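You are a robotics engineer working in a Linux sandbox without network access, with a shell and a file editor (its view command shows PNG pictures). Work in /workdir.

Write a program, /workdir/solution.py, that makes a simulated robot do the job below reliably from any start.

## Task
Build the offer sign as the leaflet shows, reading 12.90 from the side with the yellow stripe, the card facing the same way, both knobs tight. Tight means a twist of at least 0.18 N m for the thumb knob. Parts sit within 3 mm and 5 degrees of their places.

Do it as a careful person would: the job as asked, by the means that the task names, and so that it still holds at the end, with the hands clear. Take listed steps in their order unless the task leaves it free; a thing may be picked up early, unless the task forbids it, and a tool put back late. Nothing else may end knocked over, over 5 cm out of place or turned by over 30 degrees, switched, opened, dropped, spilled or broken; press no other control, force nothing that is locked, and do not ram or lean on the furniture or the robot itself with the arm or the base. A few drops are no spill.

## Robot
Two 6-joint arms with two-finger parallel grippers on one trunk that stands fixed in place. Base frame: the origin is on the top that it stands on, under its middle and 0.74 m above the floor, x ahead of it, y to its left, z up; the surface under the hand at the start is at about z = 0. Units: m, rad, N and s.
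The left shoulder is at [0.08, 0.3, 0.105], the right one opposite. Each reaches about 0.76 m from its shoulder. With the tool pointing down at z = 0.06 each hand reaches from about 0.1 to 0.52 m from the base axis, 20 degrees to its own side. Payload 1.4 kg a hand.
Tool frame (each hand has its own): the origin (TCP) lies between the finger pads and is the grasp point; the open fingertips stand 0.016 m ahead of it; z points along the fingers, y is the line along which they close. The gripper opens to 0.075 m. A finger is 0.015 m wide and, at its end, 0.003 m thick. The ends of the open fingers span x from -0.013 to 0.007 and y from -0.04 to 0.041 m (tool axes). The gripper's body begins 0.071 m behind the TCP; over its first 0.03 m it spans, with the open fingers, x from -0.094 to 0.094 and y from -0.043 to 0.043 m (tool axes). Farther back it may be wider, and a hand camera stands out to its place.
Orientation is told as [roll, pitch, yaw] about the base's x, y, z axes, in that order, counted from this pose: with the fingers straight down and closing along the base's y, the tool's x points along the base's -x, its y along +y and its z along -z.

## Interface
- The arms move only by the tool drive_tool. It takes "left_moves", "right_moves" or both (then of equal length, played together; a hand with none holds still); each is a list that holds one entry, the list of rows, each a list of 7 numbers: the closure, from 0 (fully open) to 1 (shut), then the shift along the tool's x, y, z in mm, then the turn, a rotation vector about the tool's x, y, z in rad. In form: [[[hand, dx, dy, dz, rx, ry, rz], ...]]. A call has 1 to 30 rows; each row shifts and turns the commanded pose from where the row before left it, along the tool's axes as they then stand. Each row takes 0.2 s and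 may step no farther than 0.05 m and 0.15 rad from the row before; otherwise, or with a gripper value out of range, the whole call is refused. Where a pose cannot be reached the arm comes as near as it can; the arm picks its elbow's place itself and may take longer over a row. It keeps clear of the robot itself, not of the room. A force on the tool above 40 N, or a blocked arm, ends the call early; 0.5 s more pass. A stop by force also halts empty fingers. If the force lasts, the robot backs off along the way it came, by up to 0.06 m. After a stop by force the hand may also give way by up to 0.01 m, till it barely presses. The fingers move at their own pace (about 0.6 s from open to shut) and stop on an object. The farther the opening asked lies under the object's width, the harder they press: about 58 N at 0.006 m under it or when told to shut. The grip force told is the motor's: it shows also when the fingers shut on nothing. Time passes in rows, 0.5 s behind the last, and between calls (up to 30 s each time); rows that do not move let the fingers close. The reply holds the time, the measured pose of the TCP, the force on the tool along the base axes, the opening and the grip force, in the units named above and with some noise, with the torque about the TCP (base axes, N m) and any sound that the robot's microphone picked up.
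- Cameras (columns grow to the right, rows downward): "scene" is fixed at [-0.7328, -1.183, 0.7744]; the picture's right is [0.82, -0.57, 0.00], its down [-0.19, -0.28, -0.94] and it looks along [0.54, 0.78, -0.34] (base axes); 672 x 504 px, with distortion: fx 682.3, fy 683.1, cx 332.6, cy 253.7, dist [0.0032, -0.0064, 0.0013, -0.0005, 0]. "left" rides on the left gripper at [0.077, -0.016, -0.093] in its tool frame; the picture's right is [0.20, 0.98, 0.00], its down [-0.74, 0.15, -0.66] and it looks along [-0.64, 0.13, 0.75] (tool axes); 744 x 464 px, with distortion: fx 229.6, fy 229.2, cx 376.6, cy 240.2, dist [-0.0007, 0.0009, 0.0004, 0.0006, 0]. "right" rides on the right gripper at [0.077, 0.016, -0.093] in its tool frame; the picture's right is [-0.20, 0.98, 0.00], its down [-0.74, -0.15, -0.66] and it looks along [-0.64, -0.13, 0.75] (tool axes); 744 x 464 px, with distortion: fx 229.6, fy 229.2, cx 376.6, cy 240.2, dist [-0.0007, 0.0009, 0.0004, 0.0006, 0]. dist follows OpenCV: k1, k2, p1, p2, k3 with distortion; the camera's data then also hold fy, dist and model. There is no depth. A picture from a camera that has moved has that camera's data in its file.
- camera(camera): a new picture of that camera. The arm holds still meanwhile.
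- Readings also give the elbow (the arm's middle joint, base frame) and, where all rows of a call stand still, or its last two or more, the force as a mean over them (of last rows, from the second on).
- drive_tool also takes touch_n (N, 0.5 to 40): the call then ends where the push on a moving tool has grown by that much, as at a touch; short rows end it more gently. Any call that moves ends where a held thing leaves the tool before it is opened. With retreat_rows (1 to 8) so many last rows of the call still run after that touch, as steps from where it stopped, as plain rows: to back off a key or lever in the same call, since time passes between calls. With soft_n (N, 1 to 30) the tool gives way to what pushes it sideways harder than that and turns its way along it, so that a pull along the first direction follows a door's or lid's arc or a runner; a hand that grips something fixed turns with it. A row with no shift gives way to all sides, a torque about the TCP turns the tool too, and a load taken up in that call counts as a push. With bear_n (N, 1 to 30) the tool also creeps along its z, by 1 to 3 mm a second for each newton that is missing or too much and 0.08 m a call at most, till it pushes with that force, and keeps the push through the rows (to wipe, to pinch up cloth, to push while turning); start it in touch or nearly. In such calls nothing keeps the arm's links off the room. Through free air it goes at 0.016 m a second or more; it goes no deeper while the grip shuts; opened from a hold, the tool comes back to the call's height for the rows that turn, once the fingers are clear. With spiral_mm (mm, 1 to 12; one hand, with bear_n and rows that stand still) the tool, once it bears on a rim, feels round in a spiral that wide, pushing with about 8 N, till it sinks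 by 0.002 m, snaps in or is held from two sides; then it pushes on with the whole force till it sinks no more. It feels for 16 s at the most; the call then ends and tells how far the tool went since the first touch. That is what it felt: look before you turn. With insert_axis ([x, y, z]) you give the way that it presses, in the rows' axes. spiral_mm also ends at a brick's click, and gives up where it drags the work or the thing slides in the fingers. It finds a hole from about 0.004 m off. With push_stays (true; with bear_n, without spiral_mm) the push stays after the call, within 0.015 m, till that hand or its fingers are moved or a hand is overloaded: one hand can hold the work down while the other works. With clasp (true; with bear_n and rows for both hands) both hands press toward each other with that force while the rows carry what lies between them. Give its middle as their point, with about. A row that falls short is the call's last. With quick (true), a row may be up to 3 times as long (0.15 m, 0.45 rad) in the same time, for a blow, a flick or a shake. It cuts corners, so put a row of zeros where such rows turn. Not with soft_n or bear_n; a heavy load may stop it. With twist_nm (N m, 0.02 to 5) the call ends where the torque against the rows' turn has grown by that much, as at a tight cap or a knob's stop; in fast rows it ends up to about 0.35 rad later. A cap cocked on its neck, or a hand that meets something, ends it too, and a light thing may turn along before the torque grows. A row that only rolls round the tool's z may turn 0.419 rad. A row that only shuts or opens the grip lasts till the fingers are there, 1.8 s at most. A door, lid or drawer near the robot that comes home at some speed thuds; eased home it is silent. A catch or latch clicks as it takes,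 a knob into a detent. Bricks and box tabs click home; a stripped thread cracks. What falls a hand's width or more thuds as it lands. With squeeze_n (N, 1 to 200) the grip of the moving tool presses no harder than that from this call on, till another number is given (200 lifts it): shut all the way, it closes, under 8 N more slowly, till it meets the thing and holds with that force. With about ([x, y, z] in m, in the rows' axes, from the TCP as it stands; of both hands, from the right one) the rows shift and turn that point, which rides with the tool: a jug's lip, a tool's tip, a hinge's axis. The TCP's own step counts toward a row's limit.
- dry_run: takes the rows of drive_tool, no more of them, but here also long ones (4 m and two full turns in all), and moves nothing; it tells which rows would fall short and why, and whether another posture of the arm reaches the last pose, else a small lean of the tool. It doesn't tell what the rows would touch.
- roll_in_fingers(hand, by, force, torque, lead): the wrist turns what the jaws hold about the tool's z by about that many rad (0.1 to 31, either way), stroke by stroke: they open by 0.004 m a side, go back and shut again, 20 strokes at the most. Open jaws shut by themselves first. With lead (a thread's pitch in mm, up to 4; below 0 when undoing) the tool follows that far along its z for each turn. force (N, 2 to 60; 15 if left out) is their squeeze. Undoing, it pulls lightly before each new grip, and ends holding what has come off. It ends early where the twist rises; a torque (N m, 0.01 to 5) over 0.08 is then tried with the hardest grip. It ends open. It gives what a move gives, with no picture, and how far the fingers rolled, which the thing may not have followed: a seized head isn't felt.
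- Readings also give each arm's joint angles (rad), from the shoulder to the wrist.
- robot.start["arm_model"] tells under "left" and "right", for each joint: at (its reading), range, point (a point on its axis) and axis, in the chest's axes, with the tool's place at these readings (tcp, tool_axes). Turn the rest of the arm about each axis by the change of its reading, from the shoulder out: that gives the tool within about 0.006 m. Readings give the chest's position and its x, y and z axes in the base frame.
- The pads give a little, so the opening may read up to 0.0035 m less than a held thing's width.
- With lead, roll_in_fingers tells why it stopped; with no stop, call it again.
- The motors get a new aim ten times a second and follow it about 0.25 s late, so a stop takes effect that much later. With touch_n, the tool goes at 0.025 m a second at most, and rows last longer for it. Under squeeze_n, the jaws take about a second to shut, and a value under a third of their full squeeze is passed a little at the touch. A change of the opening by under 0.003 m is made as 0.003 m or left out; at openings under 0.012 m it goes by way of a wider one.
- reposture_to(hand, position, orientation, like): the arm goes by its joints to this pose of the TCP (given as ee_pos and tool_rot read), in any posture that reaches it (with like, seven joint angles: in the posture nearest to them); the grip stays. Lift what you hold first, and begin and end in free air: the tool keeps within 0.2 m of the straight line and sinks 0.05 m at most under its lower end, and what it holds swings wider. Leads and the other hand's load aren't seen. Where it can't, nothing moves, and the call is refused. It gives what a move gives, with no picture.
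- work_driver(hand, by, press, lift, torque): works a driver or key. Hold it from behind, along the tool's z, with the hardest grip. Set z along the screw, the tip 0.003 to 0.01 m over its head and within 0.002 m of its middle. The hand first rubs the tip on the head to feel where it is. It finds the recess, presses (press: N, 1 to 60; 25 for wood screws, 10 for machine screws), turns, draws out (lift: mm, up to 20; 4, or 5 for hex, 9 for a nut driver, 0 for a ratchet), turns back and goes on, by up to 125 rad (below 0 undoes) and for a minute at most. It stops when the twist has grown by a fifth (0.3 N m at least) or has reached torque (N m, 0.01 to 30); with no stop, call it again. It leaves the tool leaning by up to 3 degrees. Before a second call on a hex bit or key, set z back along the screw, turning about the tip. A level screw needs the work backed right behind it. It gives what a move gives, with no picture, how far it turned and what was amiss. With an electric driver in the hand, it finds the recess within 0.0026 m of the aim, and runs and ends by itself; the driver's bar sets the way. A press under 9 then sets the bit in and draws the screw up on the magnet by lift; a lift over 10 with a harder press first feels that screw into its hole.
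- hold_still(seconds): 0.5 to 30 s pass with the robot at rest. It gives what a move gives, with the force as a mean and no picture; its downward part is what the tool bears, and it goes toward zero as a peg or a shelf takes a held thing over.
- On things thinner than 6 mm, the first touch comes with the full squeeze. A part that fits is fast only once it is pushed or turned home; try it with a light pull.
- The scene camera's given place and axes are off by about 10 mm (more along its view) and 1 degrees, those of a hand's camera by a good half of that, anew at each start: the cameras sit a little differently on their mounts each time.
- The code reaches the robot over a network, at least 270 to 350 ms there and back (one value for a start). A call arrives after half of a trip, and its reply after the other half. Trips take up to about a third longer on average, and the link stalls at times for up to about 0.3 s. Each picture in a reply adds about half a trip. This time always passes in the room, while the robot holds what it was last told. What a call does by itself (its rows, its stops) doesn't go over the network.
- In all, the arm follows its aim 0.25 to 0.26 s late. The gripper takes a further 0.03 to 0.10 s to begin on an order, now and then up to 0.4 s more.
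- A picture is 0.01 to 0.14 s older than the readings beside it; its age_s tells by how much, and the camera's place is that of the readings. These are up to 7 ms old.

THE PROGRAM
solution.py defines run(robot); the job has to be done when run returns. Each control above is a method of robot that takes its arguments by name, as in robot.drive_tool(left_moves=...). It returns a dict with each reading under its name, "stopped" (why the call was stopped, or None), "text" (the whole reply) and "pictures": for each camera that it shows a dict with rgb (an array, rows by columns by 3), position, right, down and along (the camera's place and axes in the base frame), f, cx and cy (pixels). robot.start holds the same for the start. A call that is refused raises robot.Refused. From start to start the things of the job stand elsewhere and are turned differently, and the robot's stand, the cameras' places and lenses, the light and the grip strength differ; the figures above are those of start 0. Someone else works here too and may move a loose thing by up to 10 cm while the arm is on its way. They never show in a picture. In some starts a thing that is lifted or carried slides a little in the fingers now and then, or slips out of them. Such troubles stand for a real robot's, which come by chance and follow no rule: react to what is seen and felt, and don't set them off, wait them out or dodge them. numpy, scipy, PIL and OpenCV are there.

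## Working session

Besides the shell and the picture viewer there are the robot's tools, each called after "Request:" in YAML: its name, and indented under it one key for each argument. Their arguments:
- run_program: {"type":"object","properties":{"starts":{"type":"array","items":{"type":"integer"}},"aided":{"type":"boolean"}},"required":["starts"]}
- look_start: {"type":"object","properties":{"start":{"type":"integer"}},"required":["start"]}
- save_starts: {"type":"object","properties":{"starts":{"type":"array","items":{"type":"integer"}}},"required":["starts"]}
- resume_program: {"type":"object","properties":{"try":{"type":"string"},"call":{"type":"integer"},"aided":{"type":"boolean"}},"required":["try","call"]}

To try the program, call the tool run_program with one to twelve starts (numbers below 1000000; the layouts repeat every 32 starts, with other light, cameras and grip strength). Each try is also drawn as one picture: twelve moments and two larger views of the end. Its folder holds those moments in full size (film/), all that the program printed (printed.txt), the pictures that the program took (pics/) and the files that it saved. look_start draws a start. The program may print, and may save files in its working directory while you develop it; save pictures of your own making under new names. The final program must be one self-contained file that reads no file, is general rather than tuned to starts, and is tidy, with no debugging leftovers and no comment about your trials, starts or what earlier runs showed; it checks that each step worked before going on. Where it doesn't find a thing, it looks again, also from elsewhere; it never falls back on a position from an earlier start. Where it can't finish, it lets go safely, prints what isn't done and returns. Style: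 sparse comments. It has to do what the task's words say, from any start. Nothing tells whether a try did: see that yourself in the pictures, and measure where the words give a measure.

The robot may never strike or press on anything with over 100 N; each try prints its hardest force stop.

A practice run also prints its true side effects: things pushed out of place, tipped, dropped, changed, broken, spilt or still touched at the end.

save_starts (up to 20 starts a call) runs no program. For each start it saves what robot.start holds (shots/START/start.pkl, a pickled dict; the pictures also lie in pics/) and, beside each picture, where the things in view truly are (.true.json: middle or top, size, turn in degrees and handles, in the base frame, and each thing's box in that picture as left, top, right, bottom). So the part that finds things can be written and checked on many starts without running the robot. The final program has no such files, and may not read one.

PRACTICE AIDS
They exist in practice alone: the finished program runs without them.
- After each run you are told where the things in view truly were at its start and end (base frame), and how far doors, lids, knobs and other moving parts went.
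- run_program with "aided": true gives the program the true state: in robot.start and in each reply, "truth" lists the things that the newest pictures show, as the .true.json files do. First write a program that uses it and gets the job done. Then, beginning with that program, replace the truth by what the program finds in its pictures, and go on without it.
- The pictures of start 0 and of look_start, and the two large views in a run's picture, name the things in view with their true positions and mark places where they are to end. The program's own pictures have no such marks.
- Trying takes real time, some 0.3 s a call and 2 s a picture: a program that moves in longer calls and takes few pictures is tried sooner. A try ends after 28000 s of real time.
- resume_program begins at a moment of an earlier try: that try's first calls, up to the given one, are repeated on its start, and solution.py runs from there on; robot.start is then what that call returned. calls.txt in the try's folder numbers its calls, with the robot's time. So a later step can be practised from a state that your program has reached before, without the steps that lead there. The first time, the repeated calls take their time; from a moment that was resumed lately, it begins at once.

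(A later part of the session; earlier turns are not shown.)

```bash
cd /workdir; cat src/i_drive.py src/j1_survey.py
```

```text
# ---------------------------------------------------------------- driving

class Driver:
    """Sends joint paths as rows, leading each joint by the lag that its friction causes."""

    def __init__(self, robot, arms):
        self.robot, self.arms, self.reply = robot, arms, None
        self.take(robot.hold_still(seconds=1.5))
        self.tool_from_camera = {arm: inv(camera_told(robot.camera(camera=arm.name)["pictures"][arm.name]))
                                 @ pose_told(self.reply, arm.name) for arm in arms}

    def take(self, reply):
        self.reply = reply
        for arm in self.arms:
            arm.read(reply)
        return reply

    def picture(self, arm):
        shot = self.robot.camera(camera=arm.name)["pictures"][arm.name]
        arm.read_pose(camera_told(shot) @ self.tool_from_camera[arm])
        return Picture(arm, self.arms, shot)

    def anchor(self, arm, q):
        """Rows only add to the commanded pose; this sets it outright."""
        T = shifted(chain(q)[2], arm.home)
        like = np.insert(q * [-arm.side, 1, 1, 1, arm.side, arm.side] + [0, 0, 0, 0, np.pi / 2, 0], 2, 0)
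        angles = Rotation.from_matrix(axes(T) @ DOWN).as_euler("xyz")
        try:
            self.take(self.robot.reposture_to(hand=arm.name, position=pos(T).tolist(),
                                              orientation=angles.tolist(), like=like.tolist()))
        except self.robot.Refused:
            q = arm.q
        arm.aim, arm.goal, arm.lean = q.copy(), arm.q.copy(), np.zeros(6)

    def send(self, arm, aims, rest=2, **options):
        rows = []
        for aim in np.clip([*aims] + [aims[-1]] * rest, LOW + 0.004, HIGH - 0.004):
            for count in itertools.count(1):
                poses = chain(np.linspace(arm.aim, aim, count + 1))[2]
                steps = inv(poses[:-1]) @ poses[1:]
                turns = log_rot(axes(steps))
                if norm(pos(steps)).max() < 0.049 and norm(turns).max() < 0.148:
                    break
            rows += np.c_[np.full(count, arm.closure), pos(steps) / MM, turns].round(9).tolist()
            arm.aim = aim
        for part in np.array_split(rows, -(-len(rows) // 30)):
            try:
                stopped = self.take(self.robot.drive_tool(**{arm.name + "_moves": [part.tolist()]}, **options))["stopped"]
            except self.robot.Refused as refusal:
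                stopped = refusal
            if stopped or arm.has_lost():
                self.anchor(arm, arm.q)
                raise Astray(arm.held) if arm.has_lost() else Trouble(f"the {arm.name} arm stopped: {stopped}")

    def follow(self, arm, goals, push=None, rest=2, **options):
        """Take the joints through goals. With push, a lead for their aims, the hand is meant to touch."""
        aims, start = [], arm.q
        busy = abs(np.array(goals) - start).max(0) > 0.0015
        for goal in goals:
            step = goal - arm.goal
            arm.lean = busy * np.where(abs(step) > 1e-4, np.sign(step), arm.lean)
            arm.way = np.clip(arm.way + busy * step / 0.002, -1, 1)
            aims.append(self.neutral(arm, goal) + arm.lean * arm.lag)
            arm.goal = goal
        self.send(arm, np.array(aims) + (0 if push is None else push), rest, **options)
        beyond = (pos(chain(arm.q)[2]) - pos(chain(arm.goal)[2]))[2] < 0
        if push is None or beyond and not np.any(push):
            miss = np.clip(arm.goal - arm.q, -0.012, 0.012) * abs(arm.lean) * (abs(arm.q - start) > 0.002)
            arm.bias = np.clip(arm.bias + 0.4 * miss, -0.02, 0.02)
            arm.lag = np.clip(arm.lag + 0.25 * miss * arm.lean, 0.5 * FRICTION_LAG, 1.8 * FRICTION_LAG)
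        arm.goal = arm.q.copy()

    def travel(self, arm, corners):
        goals, last = [], arm.goal
        for corner in corners:
            poses = chain(np.linspace(last, corner, 9))[2]
            steps = between(poses[:-1], poses[1:])
            count = 3 + int(8 * max(norm(steps[:, :3]).max() / 0.04, norm(steps[:, 3:]).max() / 0.13))
            pace = np.minimum(np.minimum(np.arange(count), np.arange(count)[::-1]) * 0.45 + 0.25, 1)
            goals += list(last + (corner - last) * (pace.cumsum() / pace.sum())[:, None])
            last = corner
        self.follow(arm, goals)

    def rise(self, arm):
        """Straight up from wherever the hand is, pitching it only as far as the wrist needs."""
        T = chain(arm.q)[2]
        pitches = exp_rot(np.arange(0, 1.2, 0.03)[:, None] * -chain(arm.q)[1][1])
        goals = []
        for lift in np.arange(0.02, max(0.245 - T[2, 3], 0.03), 0.02):
            q = joint_angles(frame(pos(T) + lift * EZ, pitches @ axes(T)))
            goals += list(q[within_limits(q)][:1])
        self.anchor(arm, goals[0] if goals else arm.q)
        if goals:
            self.follow(arm, goals)

    def reach(self, arm, poses):
        """Joint goals that take the tool through poses."""
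        way = np.clip(arm.way + (arm.solve(poses[-1], arm.way) - arm.q) / 0.002, -1, 1)
        goals = arm.solve(np.array(poses), way)
        if not within_limits(goals, -0.01).all():
            raise Trouble(f"out of the {arm.name} arm's reach")
        return goals

    def line(self, arm, T, pace=0.004, push=None):
        """Straight to T, at so many metres a row."""
        start = arm.tool()
        step = between(start, T)
        count = int(max(norm(step[:3]), norm(step[3:]) / 8) / pace) + 2
        self.follow(arm, self.reach(arm, nudged(start, step * np.linspace(0, 1, count + 1)[1:, None])), push)

    def lead(self, arm, q, force, point):
        """How far the aims must lead for the hand to push with force at a point of the tool's frame."""
        return arm.jacobian(q).T @ np.r_[force, np.cross(apply(arm.tool(q), point), force)] / STIFFNESS

    def neutral(self, arm, q):
        """The aim that would hold the arm at q if its joints had no friction."""
        return q + arm.bias + (self.lead(arm, q, arm.held.shape.weight * EZ, pos(arm.held.T)) if arm.held else 0)

    def settle(self, arm, T, points, tolerance, tries=6):
        """Jog sticking joints with short pulses till points of the tool lie as they would at T."""
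        extra = np.full(6, 0.005)
        for _ in range(tries):
            if norm(apply(arm.tool(), points) - apply(T, points)).max() < tolerance:
                return True
            goal, start = self.reach(arm, [T])[0], arm.q
            way = np.sign(goal - start) * (abs(goal - start) > [0.001, 0.001, 0.001, 0.0015, 0.0015, 0.002])
            self.send(arm, self.neutral(arm, goal) + np.outer([1, 0], way * (arm.lag + extra)), rest=1)
            share = (arm.q - start) * way / np.maximum(abs(goal - start), 1e-4)
            extra += abs(way) * np.select([share < 0.3, share > 1.6], [0.003, -0.003], 0)
            arm.way = np.clip(arm.way + (arm.q - start) / 0.002, -1, 1)
            arm.goal, arm.lean = arm.q.copy(), np.zeros(6)
        return False

    def grip(self, arm, gap, squeeze=200):
        arm.closure, arm.lean = float(np.clip(1 - gap / FULL_GAP, 0, 1)), np.zeros(6)
        self.send(arm, [self.neutral(arm, arm.q)], rest=4 if gap else 8, squeeze_n=squeeze)
        arm.goal = arm.q.copy()
# ---------------------------------------------------------------- looking the table over

# Postures of the left arm, high and close to its shoulder, for use before anything is known.
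FIRST_LOOKS = np.array([[0.35, -0.55, 1.5, 1.43, 0.2, -1.8], [-0.1, -0.5, 1.5, 1.43, 0.5, -1.85],
                        [-0.6, -0.3, 1.25, 1.44, -0.12, 1.6], [0, -0.4, 1.45, 1.43, -0.5, 1.6],
                        [0.45, -0.55, 1.5, 1.43, -0.5, 1.6], [1.2, -0.5, 1.63, 1.3, -0.59, 1.58]])
BENCH = block((-0.62, 0.53), (-0.27, 0.47), (-1, 1))
IN_HOLDER = {CARD: [(0, 0.024, 0.031)], POST: [(-0.03, -0.02, 0.079), (0.03, -0.02, 0.079)]}


class Surveyor(Planner):
    """Moves the cameras about to find the parts and to calibrate the arms on them."""

    def __init__(self, robot):
        super().__init__()
        self.drive, self.pictures = Driver(robot, self.arms), []
        self.holder, self.leaflet = self.add("holder", HOLDER), self.add("leaflet", LEAFLET)
        self.card, self.posts = self.add("card", CARD), [self.add("post", POST) for _ in range(2)]
        self.rails = [self.add("tile rail", TILE_RAIL), self.add("card rail", CARD_RAIL), self.add("top rail", TOP_RAIL)]
        self.tiles = [self.add("tile", TILES["2"]) for _ in TILES]
        self.knobs = [self.add("knob", KNOB) for _ in range(2)]
        self.stowed = [*self.posts, self.card]

    def go(self, arm, q):
        self.drive.travel(arm, self.route(arm, q))

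    def park(self, arm):
        if abs(arm.q - mirrored(arm, PARK)).max() > 0.06:
            self.go(arm, mirrored(arm, PARK))

    def snap(self, arm):
        self.pictures = self.pictures[-35:] + [self.drive.picture(arm)]
        return self.pictures[-1]

    def look(self, arm, things=None):
        return self.take_in(self.snap(arm), things)

    def on_bench(self, points):
        T, half = BENCH
        return (abs(apply(inv(self.base.T @ T), points.reshape(-1, 3))) < half).all(1).reshape(points.shape[:-1])

    def vacant(self, points):
        return self.on_bench(points) & (gaps_to_boxes(points, 0, self.boxes()) > 0.004)

    def first_looks(self):
        for arm in self.arms:
            self.drive.rise(arm)
            self.park(arm)
        for arm in self.arms:
            for q in mirrored(arm, FIRST_LOOKS):
                self.go(arm, q)
                self.snap(arm)
            blurred = copy.copy(self.pictures[-1])
            blurred.rgb = np.median([picture.rgb for picture in self.pictures[-len(FIRST_LOOKS):]], 0)
            self.learn_lens(blurred)
            self.windows[arm] = self.pictures[-1]
            self.park(arm)

    def place_base(self):
        T, score, picture = max(((*self.find_base(picture), picture) for picture in self.pictures),
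                                key=lambda hit: hit[1])
        if score < 0.55:
            raise Trouble("the base is not to be seen")
        self.put(self.base, frame(pos(T) * [1, 1, 0] + 0.018 * EZ, rot(2, yaw_of(T))), [0.03, 0.03, 0, 0, 0, 0.1])
        calibration = Calibration(self, self.base)
        for each in sorted(self.pictures, key=lambda each: each is not picture):
            calibration.add(each)
        return calibration

    def calibrate(self, arm, calibration):
        """Look at the base from several sides."""
        points = apply(self.base.T, grid([-0.13, -0.06, 0, 0.06, 0.13], [-0.048, 0.048], [0]))
        used, found = [], 0

        def merit(shown, rays, q):
            middle = rays.mean(1)
            fresh = np.prod([ramp(norm(q - other), 0.3, 1.8) for other in used], 0)
            return shown.mean(1) ** 2 * ramp(norm(middle), 0.8, 0.25) * ramp(unit(middle)[:, 2], 0.2, 0.6) * fresh

        while found < 3 and len(used) < 6:
            used.append(self.viewpoint(arm, points, merit, [self.base])[0])
            self.go(arm, used[-1])
            found += calibration.add(self.snap(arm))
        self.park(arm)

    def cover(self, centre, radius, times, use):
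        """Take and use pictures till every spot of the bench within radius has shown well, so many times."""
        steps = np.arange(-radius, radius, min(radius / 4, 0.055))
        points = np.c_[centre[:2] + grid(steps, steps), np.full(len(steps) ** 2, 0.015)]
        points = points[self.vacant(points) & (norm(points[:, :2] - centre[:2]) < radius)
                        & (np.minimum(*(norm(points - arm.home) for arm in self.arms)) < 0.8)]

        def quality(shown, rays):
            return shown * ramp(norm(rays), 0.7, 0.35) * ramp(unit(rays)[..., 2], 0.25, 0.55)

        def covered(picture):
            return quality(in_sight(picture, points, self.boxes()), pos(picture.pose()) - points)

        def merit(shown, rays, q):
            fresh = np.prod([ramp(norm(q - old.q), 0.1, 0.8) for old in self.pictures if old.arm is arm], 0)
            return 3 * fresh * np.clip(wanted, 0, quality(shown, rays)).mean(1)

        wanted = np.full(len(points), times) - sum(map(covered, self.pictures))
        for arm in sorted(self.arms, key=lambda arm: norm(arm.home - centre)):
            for _ in range(9):
                q, worth = self.viewpoint(arm, points, merit)
                if worth < 0.1:
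                    break
                self.go(arm, q)
                use(self.snap(arm))
                wanted = wanted - covered(self.pictures[-1])
            self.park(arm)

    def assign(self, things, shapes, pictures, centre, radius, turns=UPRIGHT):
        """Give the things that are not placed yet the best of the hits for these shapes."""
        missing, hits = [thing for thing in things if thing.T is None], []

        def fits_in(shape, T):
            return self.vacant(apply(T, grid(np.linspace(-0.4, 0.4, 9), [0], [0]) * shape.size)).all()

        for shape in shapes if missing else ():
            missing[0].shape = shape
            for T, score in self.hunt(shape, pictures, self.vacant, centre, radius, turns, len(missing) + 5):
                if score > 0.4 and fits_in(shape, T):
                    T = self.sharpen(shape, T, pictures)
                    hits.append((score * self.support(missing[0], T, pictures), T, shape))
        for score, T, shape in sorted(hits, key=lambda hit: -hit[0]):
            note("hit %s %s" % (things[0].name, np.round(pos(T), 3)), score, None)
            if score > 0.38 and missing and fits_in(shape, T):
                missing[0].shape = shape
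                self.settle_on(missing.pop(0), T, pictures)

    def best_hit(self, thing, groups, pictures):
        """The score and pose of the best match among groups of rough poses."""
        views, hits = [self.open_view(picture) for picture in pictures], []
        for poses in groups:
            T, score = self.polish(thing.shape, poses, pictures, views)
            T = self.sharpen(thing.shape, T, pictures)
            hits.append((score * self.support(thing, T, pictures), T, poses))
        note(thing.name, [hit[0] for hit in hits], None)
        return max(hits, key=lambda hit: hit[0])

    def place_leaflet(self, pictures):
        spots = grid(np.arange(-0.3, 0.5, 0.025), np.arange(0.2, 0.42, 0.025), [-0.018])
        poses = self.base.T @ frame(spots) @ LEAFLET.resting(LEAFLET_LEAN)
        score, T, _ = self.best_hit(self.leaflet, np.array_split(poses, 6), pictures)
        if score > 0.15:
            self.settle_on(self.leaflet, T, pictures, [0.004, 0.004, 0.002, 0.005, 0.005, 0.02])

    def green_seen(self, T, pictures):
        """How much of the green picture on its front a card at T shows."""
        spots, total = apply(T, CARD.badge[1][:, :3]) - 0.001 * T[:3, 1], 0
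        for picture in pictures:
            camera = picture.pose()
            facing = ramp(unit(pos(camera) - pos(T)) @ -T[:3, 1], 0.1, 0.4)
            green = picture.tint(GREEN, picture.pixels(apply(inv(camera), spots)))
            total += facing * (in_sight(picture, spots, self.boxes([self.card])) * (green - 0.2)).mean()
        return total

    def fill_holder(self, pictures):
        """Place what still stands in the holder; the card tells which way round that is."""
        turns = frame(R=rot(2, np.array([0, np.pi])))
        groups = [way @ frame(IN_HOLDER[CARD][0]) @ turns for way in self.holder.T @ turns]
        poses = self.best_hit(self.card, groups, pictures)[2]
        self.holder.T = poses[0] @ inv(frame(IN_HOLDER[CARD][0]))
        note("green", [self.green_seen(T, pictures) for T in poses], None)
        self.settle_on(self.card, max(poses, key=lambda T: self.green_seen(T, pictures)), pictures, STANDING)
        for post, place in zip(self.posts, IN_HOLDER[POST]):
            if post in self.stowed:
                self.settle_on(post, self.holder.T @ frame(place), pictures, STANDING)

    def find_all(self, pictures):
        centre = pos(self.base.T @ BENCH[0])
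        if self.leaflet.T is None:
            self.place_leaflet(pictures)
        self.assign([self.holder], [HOLDER], pictures, centre, 0.65)
        if self.holder.T is not None and self.card.T is None:
            self.fill_holder(pictures)
        for rail in self.rails:
            self.assign([rail], [rail.shape], pictures, centre, 0.65)
        self.assign(self.tiles, [TILES[mark] for mark in ".19"], pictures, centre, 0.65)
        self.assign(self.knobs, [KNOB], pictures, centre, 0.65)

    def survey(self):
        self.first_looks()
        calibration = self.place_base()
        self.pictures = []
        for arm in self.arms:
            self.calibrate(arm, calibration)
        self.cover(pos(self.base.T @ BENCH[0]), 0.7, 3, calibration.add)
        self.pin(self.base)
        self.find_all(self.pictures)
        for times in (4, 6):
            if len(self.known()) < len(self.things):
                self.cover(pos(self.base.T @ BENCH[0]), 0.7, times, self.take_in)
                self.find_all(self.pictures)
        self.unseen = UNSEEN[1:] if self.leaflet.T is None else []

    def find_again(self, thing, guesses=()):
        """Look for a thing that is no longer where it was: at the poses guessed, nearby, then everywhere."""
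        centre, stowed = pos(thing.pose()), self.stowed if thing is self.holder else []
        for lost in [thing, *stowed]:
            lost.T = lost.arm = None
        for arm in self.arms:
            self.park(arm)
        heights = [0.05] + [pos(T)[2] + thing.shape.size[2] / 2 for T in guesses] + [0.165] * len(stowed)
        self.unseen = self.unseen + [(inv(self.base.T) @ frame(centre * [1, 1, 0]), np.r_[0.2, 0.2, max(heights) - 0.01])]
        self.pictures = []
        try:
            for radius, times in ((0.17, 2.5), (0.17, 5), (0.35, 3), (0.8, 3)):
                self.cover(centre, radius, times, self.take_in)
                share, T = max(((self.support(thing, T, self.pictures, STANDING), T) for T in guesses),
                               key=lambda hit: hit[0], default=(0, None))
                note("guess", share, None)
                if share < 0.7:
                    self.assign([thing], [thing.shape], self.pictures, centre, radius, rests_of(thing.shape))
                if thing.T is None and share > 0.55:
                    self.settle_on(thing, T, self.pictures, STANDING)
                if thing.T is not None:
                    return self.fill_holder(self.pictures) if stowed else None
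        finally:
            self.unseen.pop()
```

```bash
cd /workdir; cat src/j2_read.py src/k_grasp.py
```

```text
# ---------------------------------------------------------------- reading the tiles

def oval(x, z, half_width, half_height):
    return rot(2, np.arange(17) * np.pi / 8)[:, :2, 0] * (half_width, half_height) + (x, z)


# The pen strokes of the figures, in mm from the middle of a tile's face.
STROKES = {"1": [[(-6, 8), (0.5, 12), (0.5, -11)], [(-7, -11), (8, -11)]],
           "2": [[(-6.5, 6.5), (-5, 10), (0, 11.5), (4.5, 10), (6.2, 6), (4.5, 2), (-4, -5.5), (-6.8, -11), (7.5, -11)]],
           "3": [[(-6.5, 7), (-4.5, 10.5), (0, 11.5), (4.5, 10), (6, 6), (4, 2), (-1.5, 0.5), (4, -1), (6.7, -5.5),
                  (5, -10), (0, -11.7), (-5, -10.2), (-7, -6.5)]],
           "9": [oval(-0.3, 4.3, 6.3, 7), [(6.5, 4), (6.5, -3), (4.5, -9.5), (0, -11.7), (-4, -10.5), (-6, -7.5)]],
           "0": [oval(0, 0, 6.5, 11.6)], ".": [oval(0, -11, 1, 1)]}
STROKES["6"] = [-np.array(stroke) for stroke in STROKES["9"]]
MARKS, PRICE = "".join(STROKES), "12.90"


@cache
def figure(mark):
    """The ink on a face, a pixel to the mm."""
    ink = np.zeros((47 * 8, 33 * 8), np.uint8)
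    lines = [np.int32((np.array(stroke) * [1, -1] + [16.5, 23.5]) * 8) for stroke in STROKES[mark]]
    cv2.polylines(ink, lines, False, 255, 32)
    return cv2.resize(ink, (33, 47), interpolation=cv2.INTER_AREA).astype(np.float32) / 255


def misfits(picture, T, reach, boxes):
    """How much worse than a blank each mark fits the front of a tile at T, over reach mm to either side."""
    face = apply(T, grid(range(18, -19, -1), [-7], range(-reach, reach + 1))[:, ::-1] * MM)
    ray = apply(inv(T), pos(picture.pose())) + 0.007 * EY
    u = picture.pixels(apply(inv(picture.pose()), face)).reshape(37, -1, 2)
    steps = np.array([u[18, 1] - u[18, 0], u[19, 0] - u[18, 0]])
    area = abs(np.linalg.det(steps))
    if ray[1] > -0.2 * norm(ray) or area < 0.14 or in_sight(picture, face[::7], boxes).mean() < 0.93:
        return np.zeros(len(MARKS))
    r, g, _ = cv2.split(picture.sample(u))
    ink = (r - g) / np.median(r)
    ink = (ink - ink.mean()).ravel()
    blur = np.exp(-0.5 * (norm(grid(range(-8, 9), range(-8, 9))[:, ::-1] @ steps) / 0.85) ** 2).reshape(17, 17)
    costs = []
    for mark in MARKS:
        model = cv2.filter2D(figure(mark), -1, blur / blur.sum())[:, 13 - reach:20 + reach]
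        models = np.lib.stride_tricks.sliding_window_view(model, u.shape[:2]).reshape(-1, ink.size)
        models = models - models.mean(1, keepdims=True)
        depth = np.clip(models @ ink / (norm(models) ** 2 + 1e-6), 0.25, 0.8)
        costs.append(((ink - depth[:, None] * models) ** 2).mean(1).min())
    return 10 * min(area, 0.6) * np.log((np.array(costs) + 2e-4) / ((ink ** 2).mean() + 2e-4))


class Reader(Surveyor):
    """Tells the tiles apart, and their fronts from their backs."""

    def facings(self, tile, upright=True):
        """The poses that look the same as a tile's own but for the print."""
        turns = rot(2, np.arange(0, 4, 1 if tile.shape is TILES["."] else 2) * QUARTER)
        return tile.T @ frame(R=turns if upright else np.concatenate([turns, turns @ rot(1, np.pi)]))

    def doubts(self, tile, poses):
        reach, boxes = (5 if tile.shape is TILES["."] else 12), self.boxes([tile])
        return np.array([sum(misfits(picture, T, reach, boxes) for picture in self.pictures) for T in poses])

    def look_at_fronts(self, poses, used):
        """Take a picture of as many of these tiles' fronts as can be; False if none can be shown."""
        points, fronts = apply(poses, -0.007 * EY), -poses[:, :3, 1]

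        def merit(shown, rays, q):
            area = (unit(rays) * fronts).sum(-1) * (0.23 / np.maximum(norm(rays), 0.15)) ** 2
            fresh = np.prod([ramp(norm(q - other), 0.1, 0.6) for other in used], 0)
            return fresh * (shown * ramp(area, 0.12, 0.6)).sum(1)

        (q, worth), arm = max(((self.viewpoint(arm, points + 0.003 * fronts, merit), arm) for arm in self.arms),
                              key=lambda option: option[0][1])
        if worth > 0.1:
            used.append(q)
            self.park(self.other(arm))
            self.go(arm, q)
            self.look(arm)
        return worth > 0.1

    def read_tiles(self):
        """Give each tile its mark and turn it the right way round, with closer looks where needed."""
        tiles, used = [tile for tile in self.tiles if tile.T is not None], []
        while True:
            poses = [self.facings(tile) for tile in tiles]
            doubts = [self.doubts(tile, ways) + 4 * ((tile.shape is TILES["."]) != (np.array([*MARKS]) == "."))
                      for tile, ways in zip(tiles, poses)]
            costs = np.array([doubt.min(0) for doubt in doubts])
            pairs, sure, unread = list(zip(*linear_sum_assignment(costs))), {}, []
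            for i, k in pairs:
                rival = costs + 1e3 * np.outer(np.arange(len(tiles)) == i, np.arange(len(MARKS)) == k)
                lead = rival[linear_sum_assignment(rival)].sum() - costs[linear_sum_assignment(costs)].sum()
                sure[MARKS[k]] = min(lead, np.diff(np.sort(doubts[i][:, k]))[0])
                if min(sure[MARKS[k]], -costs[i, k]) < 3:
                    unread += list(poses[i][doubts[i].min(1) < 2.5])
            done = all(min(sure[MARKS[k]], -costs[i, k]) >= 3 for i, k in pairs if MARKS[k] in PRICE)
            note("read " + " ".join("%s:%.1f" % x for x in sure.items()), len(unread), None)
            if done or not unread or len(used) >= 10 or not self.look_at_fronts(np.array(unread), used):
                break
        if min(sure.get(mark, 0) for mark in PRICE) < 1.5:
            raise Failure("the tiles can't all be read")
        for i, k in pairs:
            tiles[i].name, tiles[i].shape = "tile " + MARKS[k], TILES[MARKS[k]]
            self.settle_on(tiles[i], poses[i][doubts[i][:, k].argmin()], self.pictures)

    def read_again(self, tile):
        """Turn a tile that has been moved the right way round; False if its print can't be seen."""
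        used, k = [], MARKS.index(tile.name[-1])
        while True:
            poses = self.facings(tile, upright=False)
            doubts = self.doubts(tile, poses)[:, k] - 1.5 * poses[:, 2, 2]
            sure = doubts.min() < -3 and np.diff(np.sort(doubts))[0] > 2
            if sure or len(used) >= 4 or not self.look_at_fronts(poses[doubts <= max(doubts.min(), 2.5)], used):
                tile.T = poses[doubts.argmin()]
                return sure
# ---------------------------------------------------------------- choosing a grasp

TIP = np.array([0, 0, 0.016])
PAD = grid(np.linspace(-0.006, 0.006, 4), [0], np.linspace(0, 0.015, 5))
OPENING, TIGHTEST = 0.012, 0.005


class Grasps:
    """Poses of the tool in a part's frame, with the width between the fingers and a cost for each."""

    def __init__(self, shape):
        found = []
        for face, (across, centre, half, tips) in enumerate(self.faces(shape)):
            spins = across @ rot(1, np.radians(np.arange(0, 360, 7.5))) @ DOWN
            turns = np.concatenate([spins, spins @ rot(2, np.pi)])
            for tip in centre + tips @ across.T:
                tools = frame(tip - turned(turns, TIP), turns)
                share = (abs((apply(tools, PAD) - centre) @ across) <= half).all(-1).mean(1)
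                found += [(tools[k], 2 * half[1], 0.8 * (1 - share[k]) + 2.5 * norm(tip), 100 * face + k)
                          for k in np.flatnonzero(share > 0.4)]
        poses, widths, costs, kinds = map(np.array, zip(*found))
        boxes = [(frame(box[:3]), box[3:]) for box in shape.boxes]
        palm = np.vstack([PALM, PALM * [1, -1, 1, 1]])
        fits = gaps_to_boxes(apply(poses, palm[:, :3]), palm[:, 3], boxes).min(1) > 0.008
        self.poses, self.widths, self.costs, self.kinds = poses[fits], widths[fits], costs[fits], kinds[fits]

    def various(self, costs, count):
        """The cheapest grasps that differ in their direction."""
        order = np.argsort(costs)[:np.isfinite(costs).sum()]
        return order[np.sort(np.unique(self.kinds[order], return_index=True)[1])][:count]

    @staticmethod
    def faces(shape):
        """Pairs of faces to pinch: their axes (y across), centre, half size and places for the fingertips."""
        centre, half = shape.boxes[0, :3], shape.boxes[0, 3:]
        if shape is KNOB:
            for across in rot(2, np.arange(12) * np.pi / 12):
                yield across, centre, np.array([0.014, 0.014, 0.0075]), grid([0], [0], [-0.005, -0.007])
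        elif shape is POST:
            for across in rot(2, np.array([0, QUARTER])):
                yield across, centre, half, grid([-0.004, 0, 0.004], [0], np.arange(-0.025, 0.062, 0.017))
        elif shape is CARD:
            yield np.eye(3), centre, half, grid(np.arange(-4, 5) * 0.017, [0], [0.017, 0.004, -0.01])
        elif shape.size[0] > 0.1:
            yield np.eye(3), centre, half, grid(np.linspace(-0.11, 0.11, 21), [0], np.array([3.2, 5, 7]) * MM - half[2])
        else:
            heights = [-0.012, -0.002, 0.007, 0.013]
            yield np.eye(3), centre, half, grid(spaced(2 * half[0], 0.009, 1), [0], heights)
            yield rot(2, QUARTER), centre, half[[1, 0, 2]], grid([-0.003, 0, 0.003], [0], heights)


@cache
def grasps_of(shape):
    return Grasps(shape)


Plan = namedtuple("Plan", "cost arm grasp width seat")
LIFT = np.array([0.028 * EZ, 0 * EZ])
RESTS = np.concatenate([rot(0, np.arange(4) * QUARTER), rot(1, np.array([QUARTER, -QUARTER]))])


class Seat:
    """Where a part is let go, in the frame of what bears it, and the offsets by which it gets there."""

    def __init__(self, bearer, local, path=LIFT, cost=0, final=True):
        self.bearer, self.local, self.path, self.cost, self.final = bearer, local, np.array(path), cost, final

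    def place(self):
        return self.bearer.T @ self.local

    def poses(self):
        return self.bearer.T @ shifted(self.local, self.path)


def lifted(T):
    return np.array([shifted(T, lift) for lift in LIFT])


class Grasper(Reader):
    """Finds grasps that serve both where a part is and where it has to go."""

    def hold_costs(self, arm, thing, path, among=slice(None)):
        """What it costs to hold a thing with each of the grasps all along a path; inf if it can't be."""
        grasps, boxes = grasps_of(thing.shape), self.obstacles([thing])
        poses, widths = (inv(thing.T)[None], arm.gap) if thing.arm else (grasps.poses[among], grasps.widths[among])
        tools = path[..., None, :, :] @ poses
        widths = np.broadcast_to(widths, tools.shape[1:-2]).ravel()
        stages = tools.reshape(len(path), -1, 4, 4)
        costs = np.where(stages[0, :, 2, 2] > 0.05, np.inf, 0)
        for stage in stages:
            left = np.flatnonzero(costs < np.inf)
            costs[left[~within_limits(arm.solve(stage[left]))]] = np.inf
        for stage, opening in [(stages[-1], OPENING)] + [(stage, 0) for stage in stages]:
            left = np.flatnonzero(costs < np.inf)
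            q = arm.solve(stage[left])
            room = self.clearance(arm, q, widths[left] + opening, boxes, working=True, alone=True)
            slack = np.minimum(np.minimum(q - LOW, HIGH - q).min(1), (q[:, 2] - ELBOW_BEND - 0.15) / 2)
            far = ramp(norm(pos(stage[left])[:, :2] - arm.home[:2]), 0.3, 0.7)
            cost = 1.5 * ramp(room, 0.02, TIGHTEST) ** 2 + ramp(slack, 0.25, 0.04) ** 2 + 0.6 * far
            costs[left] = np.where(room > TIGHTEST, np.maximum(costs[left], cost), np.inf)
        return costs.reshape(tools.shape[1:-2])

    def way_out(self, arm, thing, T, tool, gap, alone=True):
        """A tool pose clear of a thing at T, with a free straight way to it from the given one."""
        boxes = self.obstacles([thing]) + thing.boxes(T)
        along, back = tool[:3, 0], -tool[:3, 2]
        clearance = partial(self.clearance, arm, gap=gap, boxes=boxes, alone=alone)
        least = min(TIGHTEST, clearance(arm.solve(tool[None]), working=True)[0] - 0.001)
        best = None, 0.007
        for way in (unit(EZ + back), back, EZ, unit(back + along), unit(back - along), along, -along):
            poses = shifted(tool, np.arange(1, 9)[:, None] * 0.01 * way)
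            q = arm.solve(poses)
            count = np.cumprod(within_limits(q, 0.02)).sum()
            count = np.cumprod(clearance(q[:count], working=True) > least).sum()
            for pose, room in zip(poses, clearance(q[:count])):
                if room > best[1] + 0.001:
                    best = pose, room
                if room > 0.018:
                    return pose
        return best[0]

    def best_plan(self, thing, options):
        """The cheapest of (cost, arm, grasp's index, seat) whose approach and retreat are free too."""
        grasps = grasps_of(thing.shape)
        for cost, arm, k, seat in sorted(options, key=lambda option: option[0])[:60]:
            grasp, width = grasps.poses[k], grasps.widths[k]
            if cost < np.inf and all(self.way_out(arm, thing, T, T @ grasp, width + OPENING) is not None
                                     for T in (thing.T, seat.poses()[-1])):
                return Plan(cost, arm, grasp, width, seat)
        return None

    def free_spots(self, thing, turns):
        """Poses in which a thing can be set down on the table, clear of all else."""
        places = grid(np.arange(0.08, 0.62, 0.035), np.arange(-0.7, 0.7, 0.035), [0])
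        places = places[self.on_bench(places) & (np.minimum(*(norm(places - arm.home) for arm in self.arms)) < 0.5)]
        rests = thing.shape.resting(turns)[RNG.integers(len(turns), size=2500)]
        poses = frame(places[RNG.integers(len(places), size=2500)], rot(2, RNG.uniform(0, 2 * np.pi, 2500))) @ rests
        room = gaps_to_boxes(apply(poses, thing.shape.rim), 0, self.obstacles([thing])).min(1)
        return poses[room > 0.022][:500]

    def plan(self, thing, seats):
        """A plan that takes a thing to one of seats, or else one that sets it down to be grasped anew."""
        grasps = grasps_of(thing.shape)
        fetch = {arm: grasps.costs + self.hold_costs(arm, thing, lifted(thing.T)) for arm in self.arms}
        bring = {arm: np.array([seat.cost + self.hold_costs(arm, thing, seat.poses()) for seat in seats])
                 for arm in self.arms}
        totals = {arm: fetch[arm] + bring[arm].min(0) for arm in self.arms}
        direct = self.best_plan(thing, [(totals[arm][k], arm, k, seats[bring[arm][:, k].argmin()])
                                        for arm in self.arms for k in np.argsort(totals[arm])[:60]])
        floor = min((grasps.costs + costs).min() for costs in bring.values())
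        if thing.shape in IN_HOLDER and thing.T[2, 2] > 0.9 or direct and direct.cost < floor + 1.3:
            return direct
        spots = self.free_spots(thing, UPRIGHT)
        onward = np.full(len(spots), np.inf)
        for arm in self.arms:
            costs = grasps.costs + bring[arm].min(0)
            among = grasps.various(costs, 10)
            ways = costs[among] + self.hold_costs(arm, thing, lifted(spots), among)
            onward = np.minimum(onward, ways.min(1, initial=np.inf))
        handy = np.argsort(onward)[:min(60, np.isfinite(onward).sum())]
        options = self.set_down_options(thing, fetch, spots[handy], 2 * onward[handy])
        if direct:
            return self.best_plan(thing, [o for o in options if o[0] + 0.5 < 2 * direct.cost]) or direct
        plan = self.best_plan(thing, options)
        if plan is None and len(handy):
            spots, goal = self.free_spots(thing, RESTS if thing.T[2, 2] < 0.9 else UPRIGHT)[:200], spots[handy[0]]
            plan = self.best_plan(thing, self.set_down_options(
                thing, fetch, spots, 6 * norm(pos(spots) - pos(goal)) + 3 * (1 - spots[:, 2, 2])))
        return plan

    def set_down_options(self, thing, fetch, spots, costs):
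        seats, options = [Seat(self.base, inv(self.base.T) @ spot, final=False) for spot in spots], []
        for arm in self.arms:
            among = grasps_of(thing.shape).various(fetch[arm], 50)
            totals = costs[:, None] + fetch[arm][among] + self.hold_costs(arm, thing, lifted(spots), among)
            options += [(totals[i, k], arm, among[k], seats[i]) for i, k in np.argwhere(totals < np.inf)]
        return options
```

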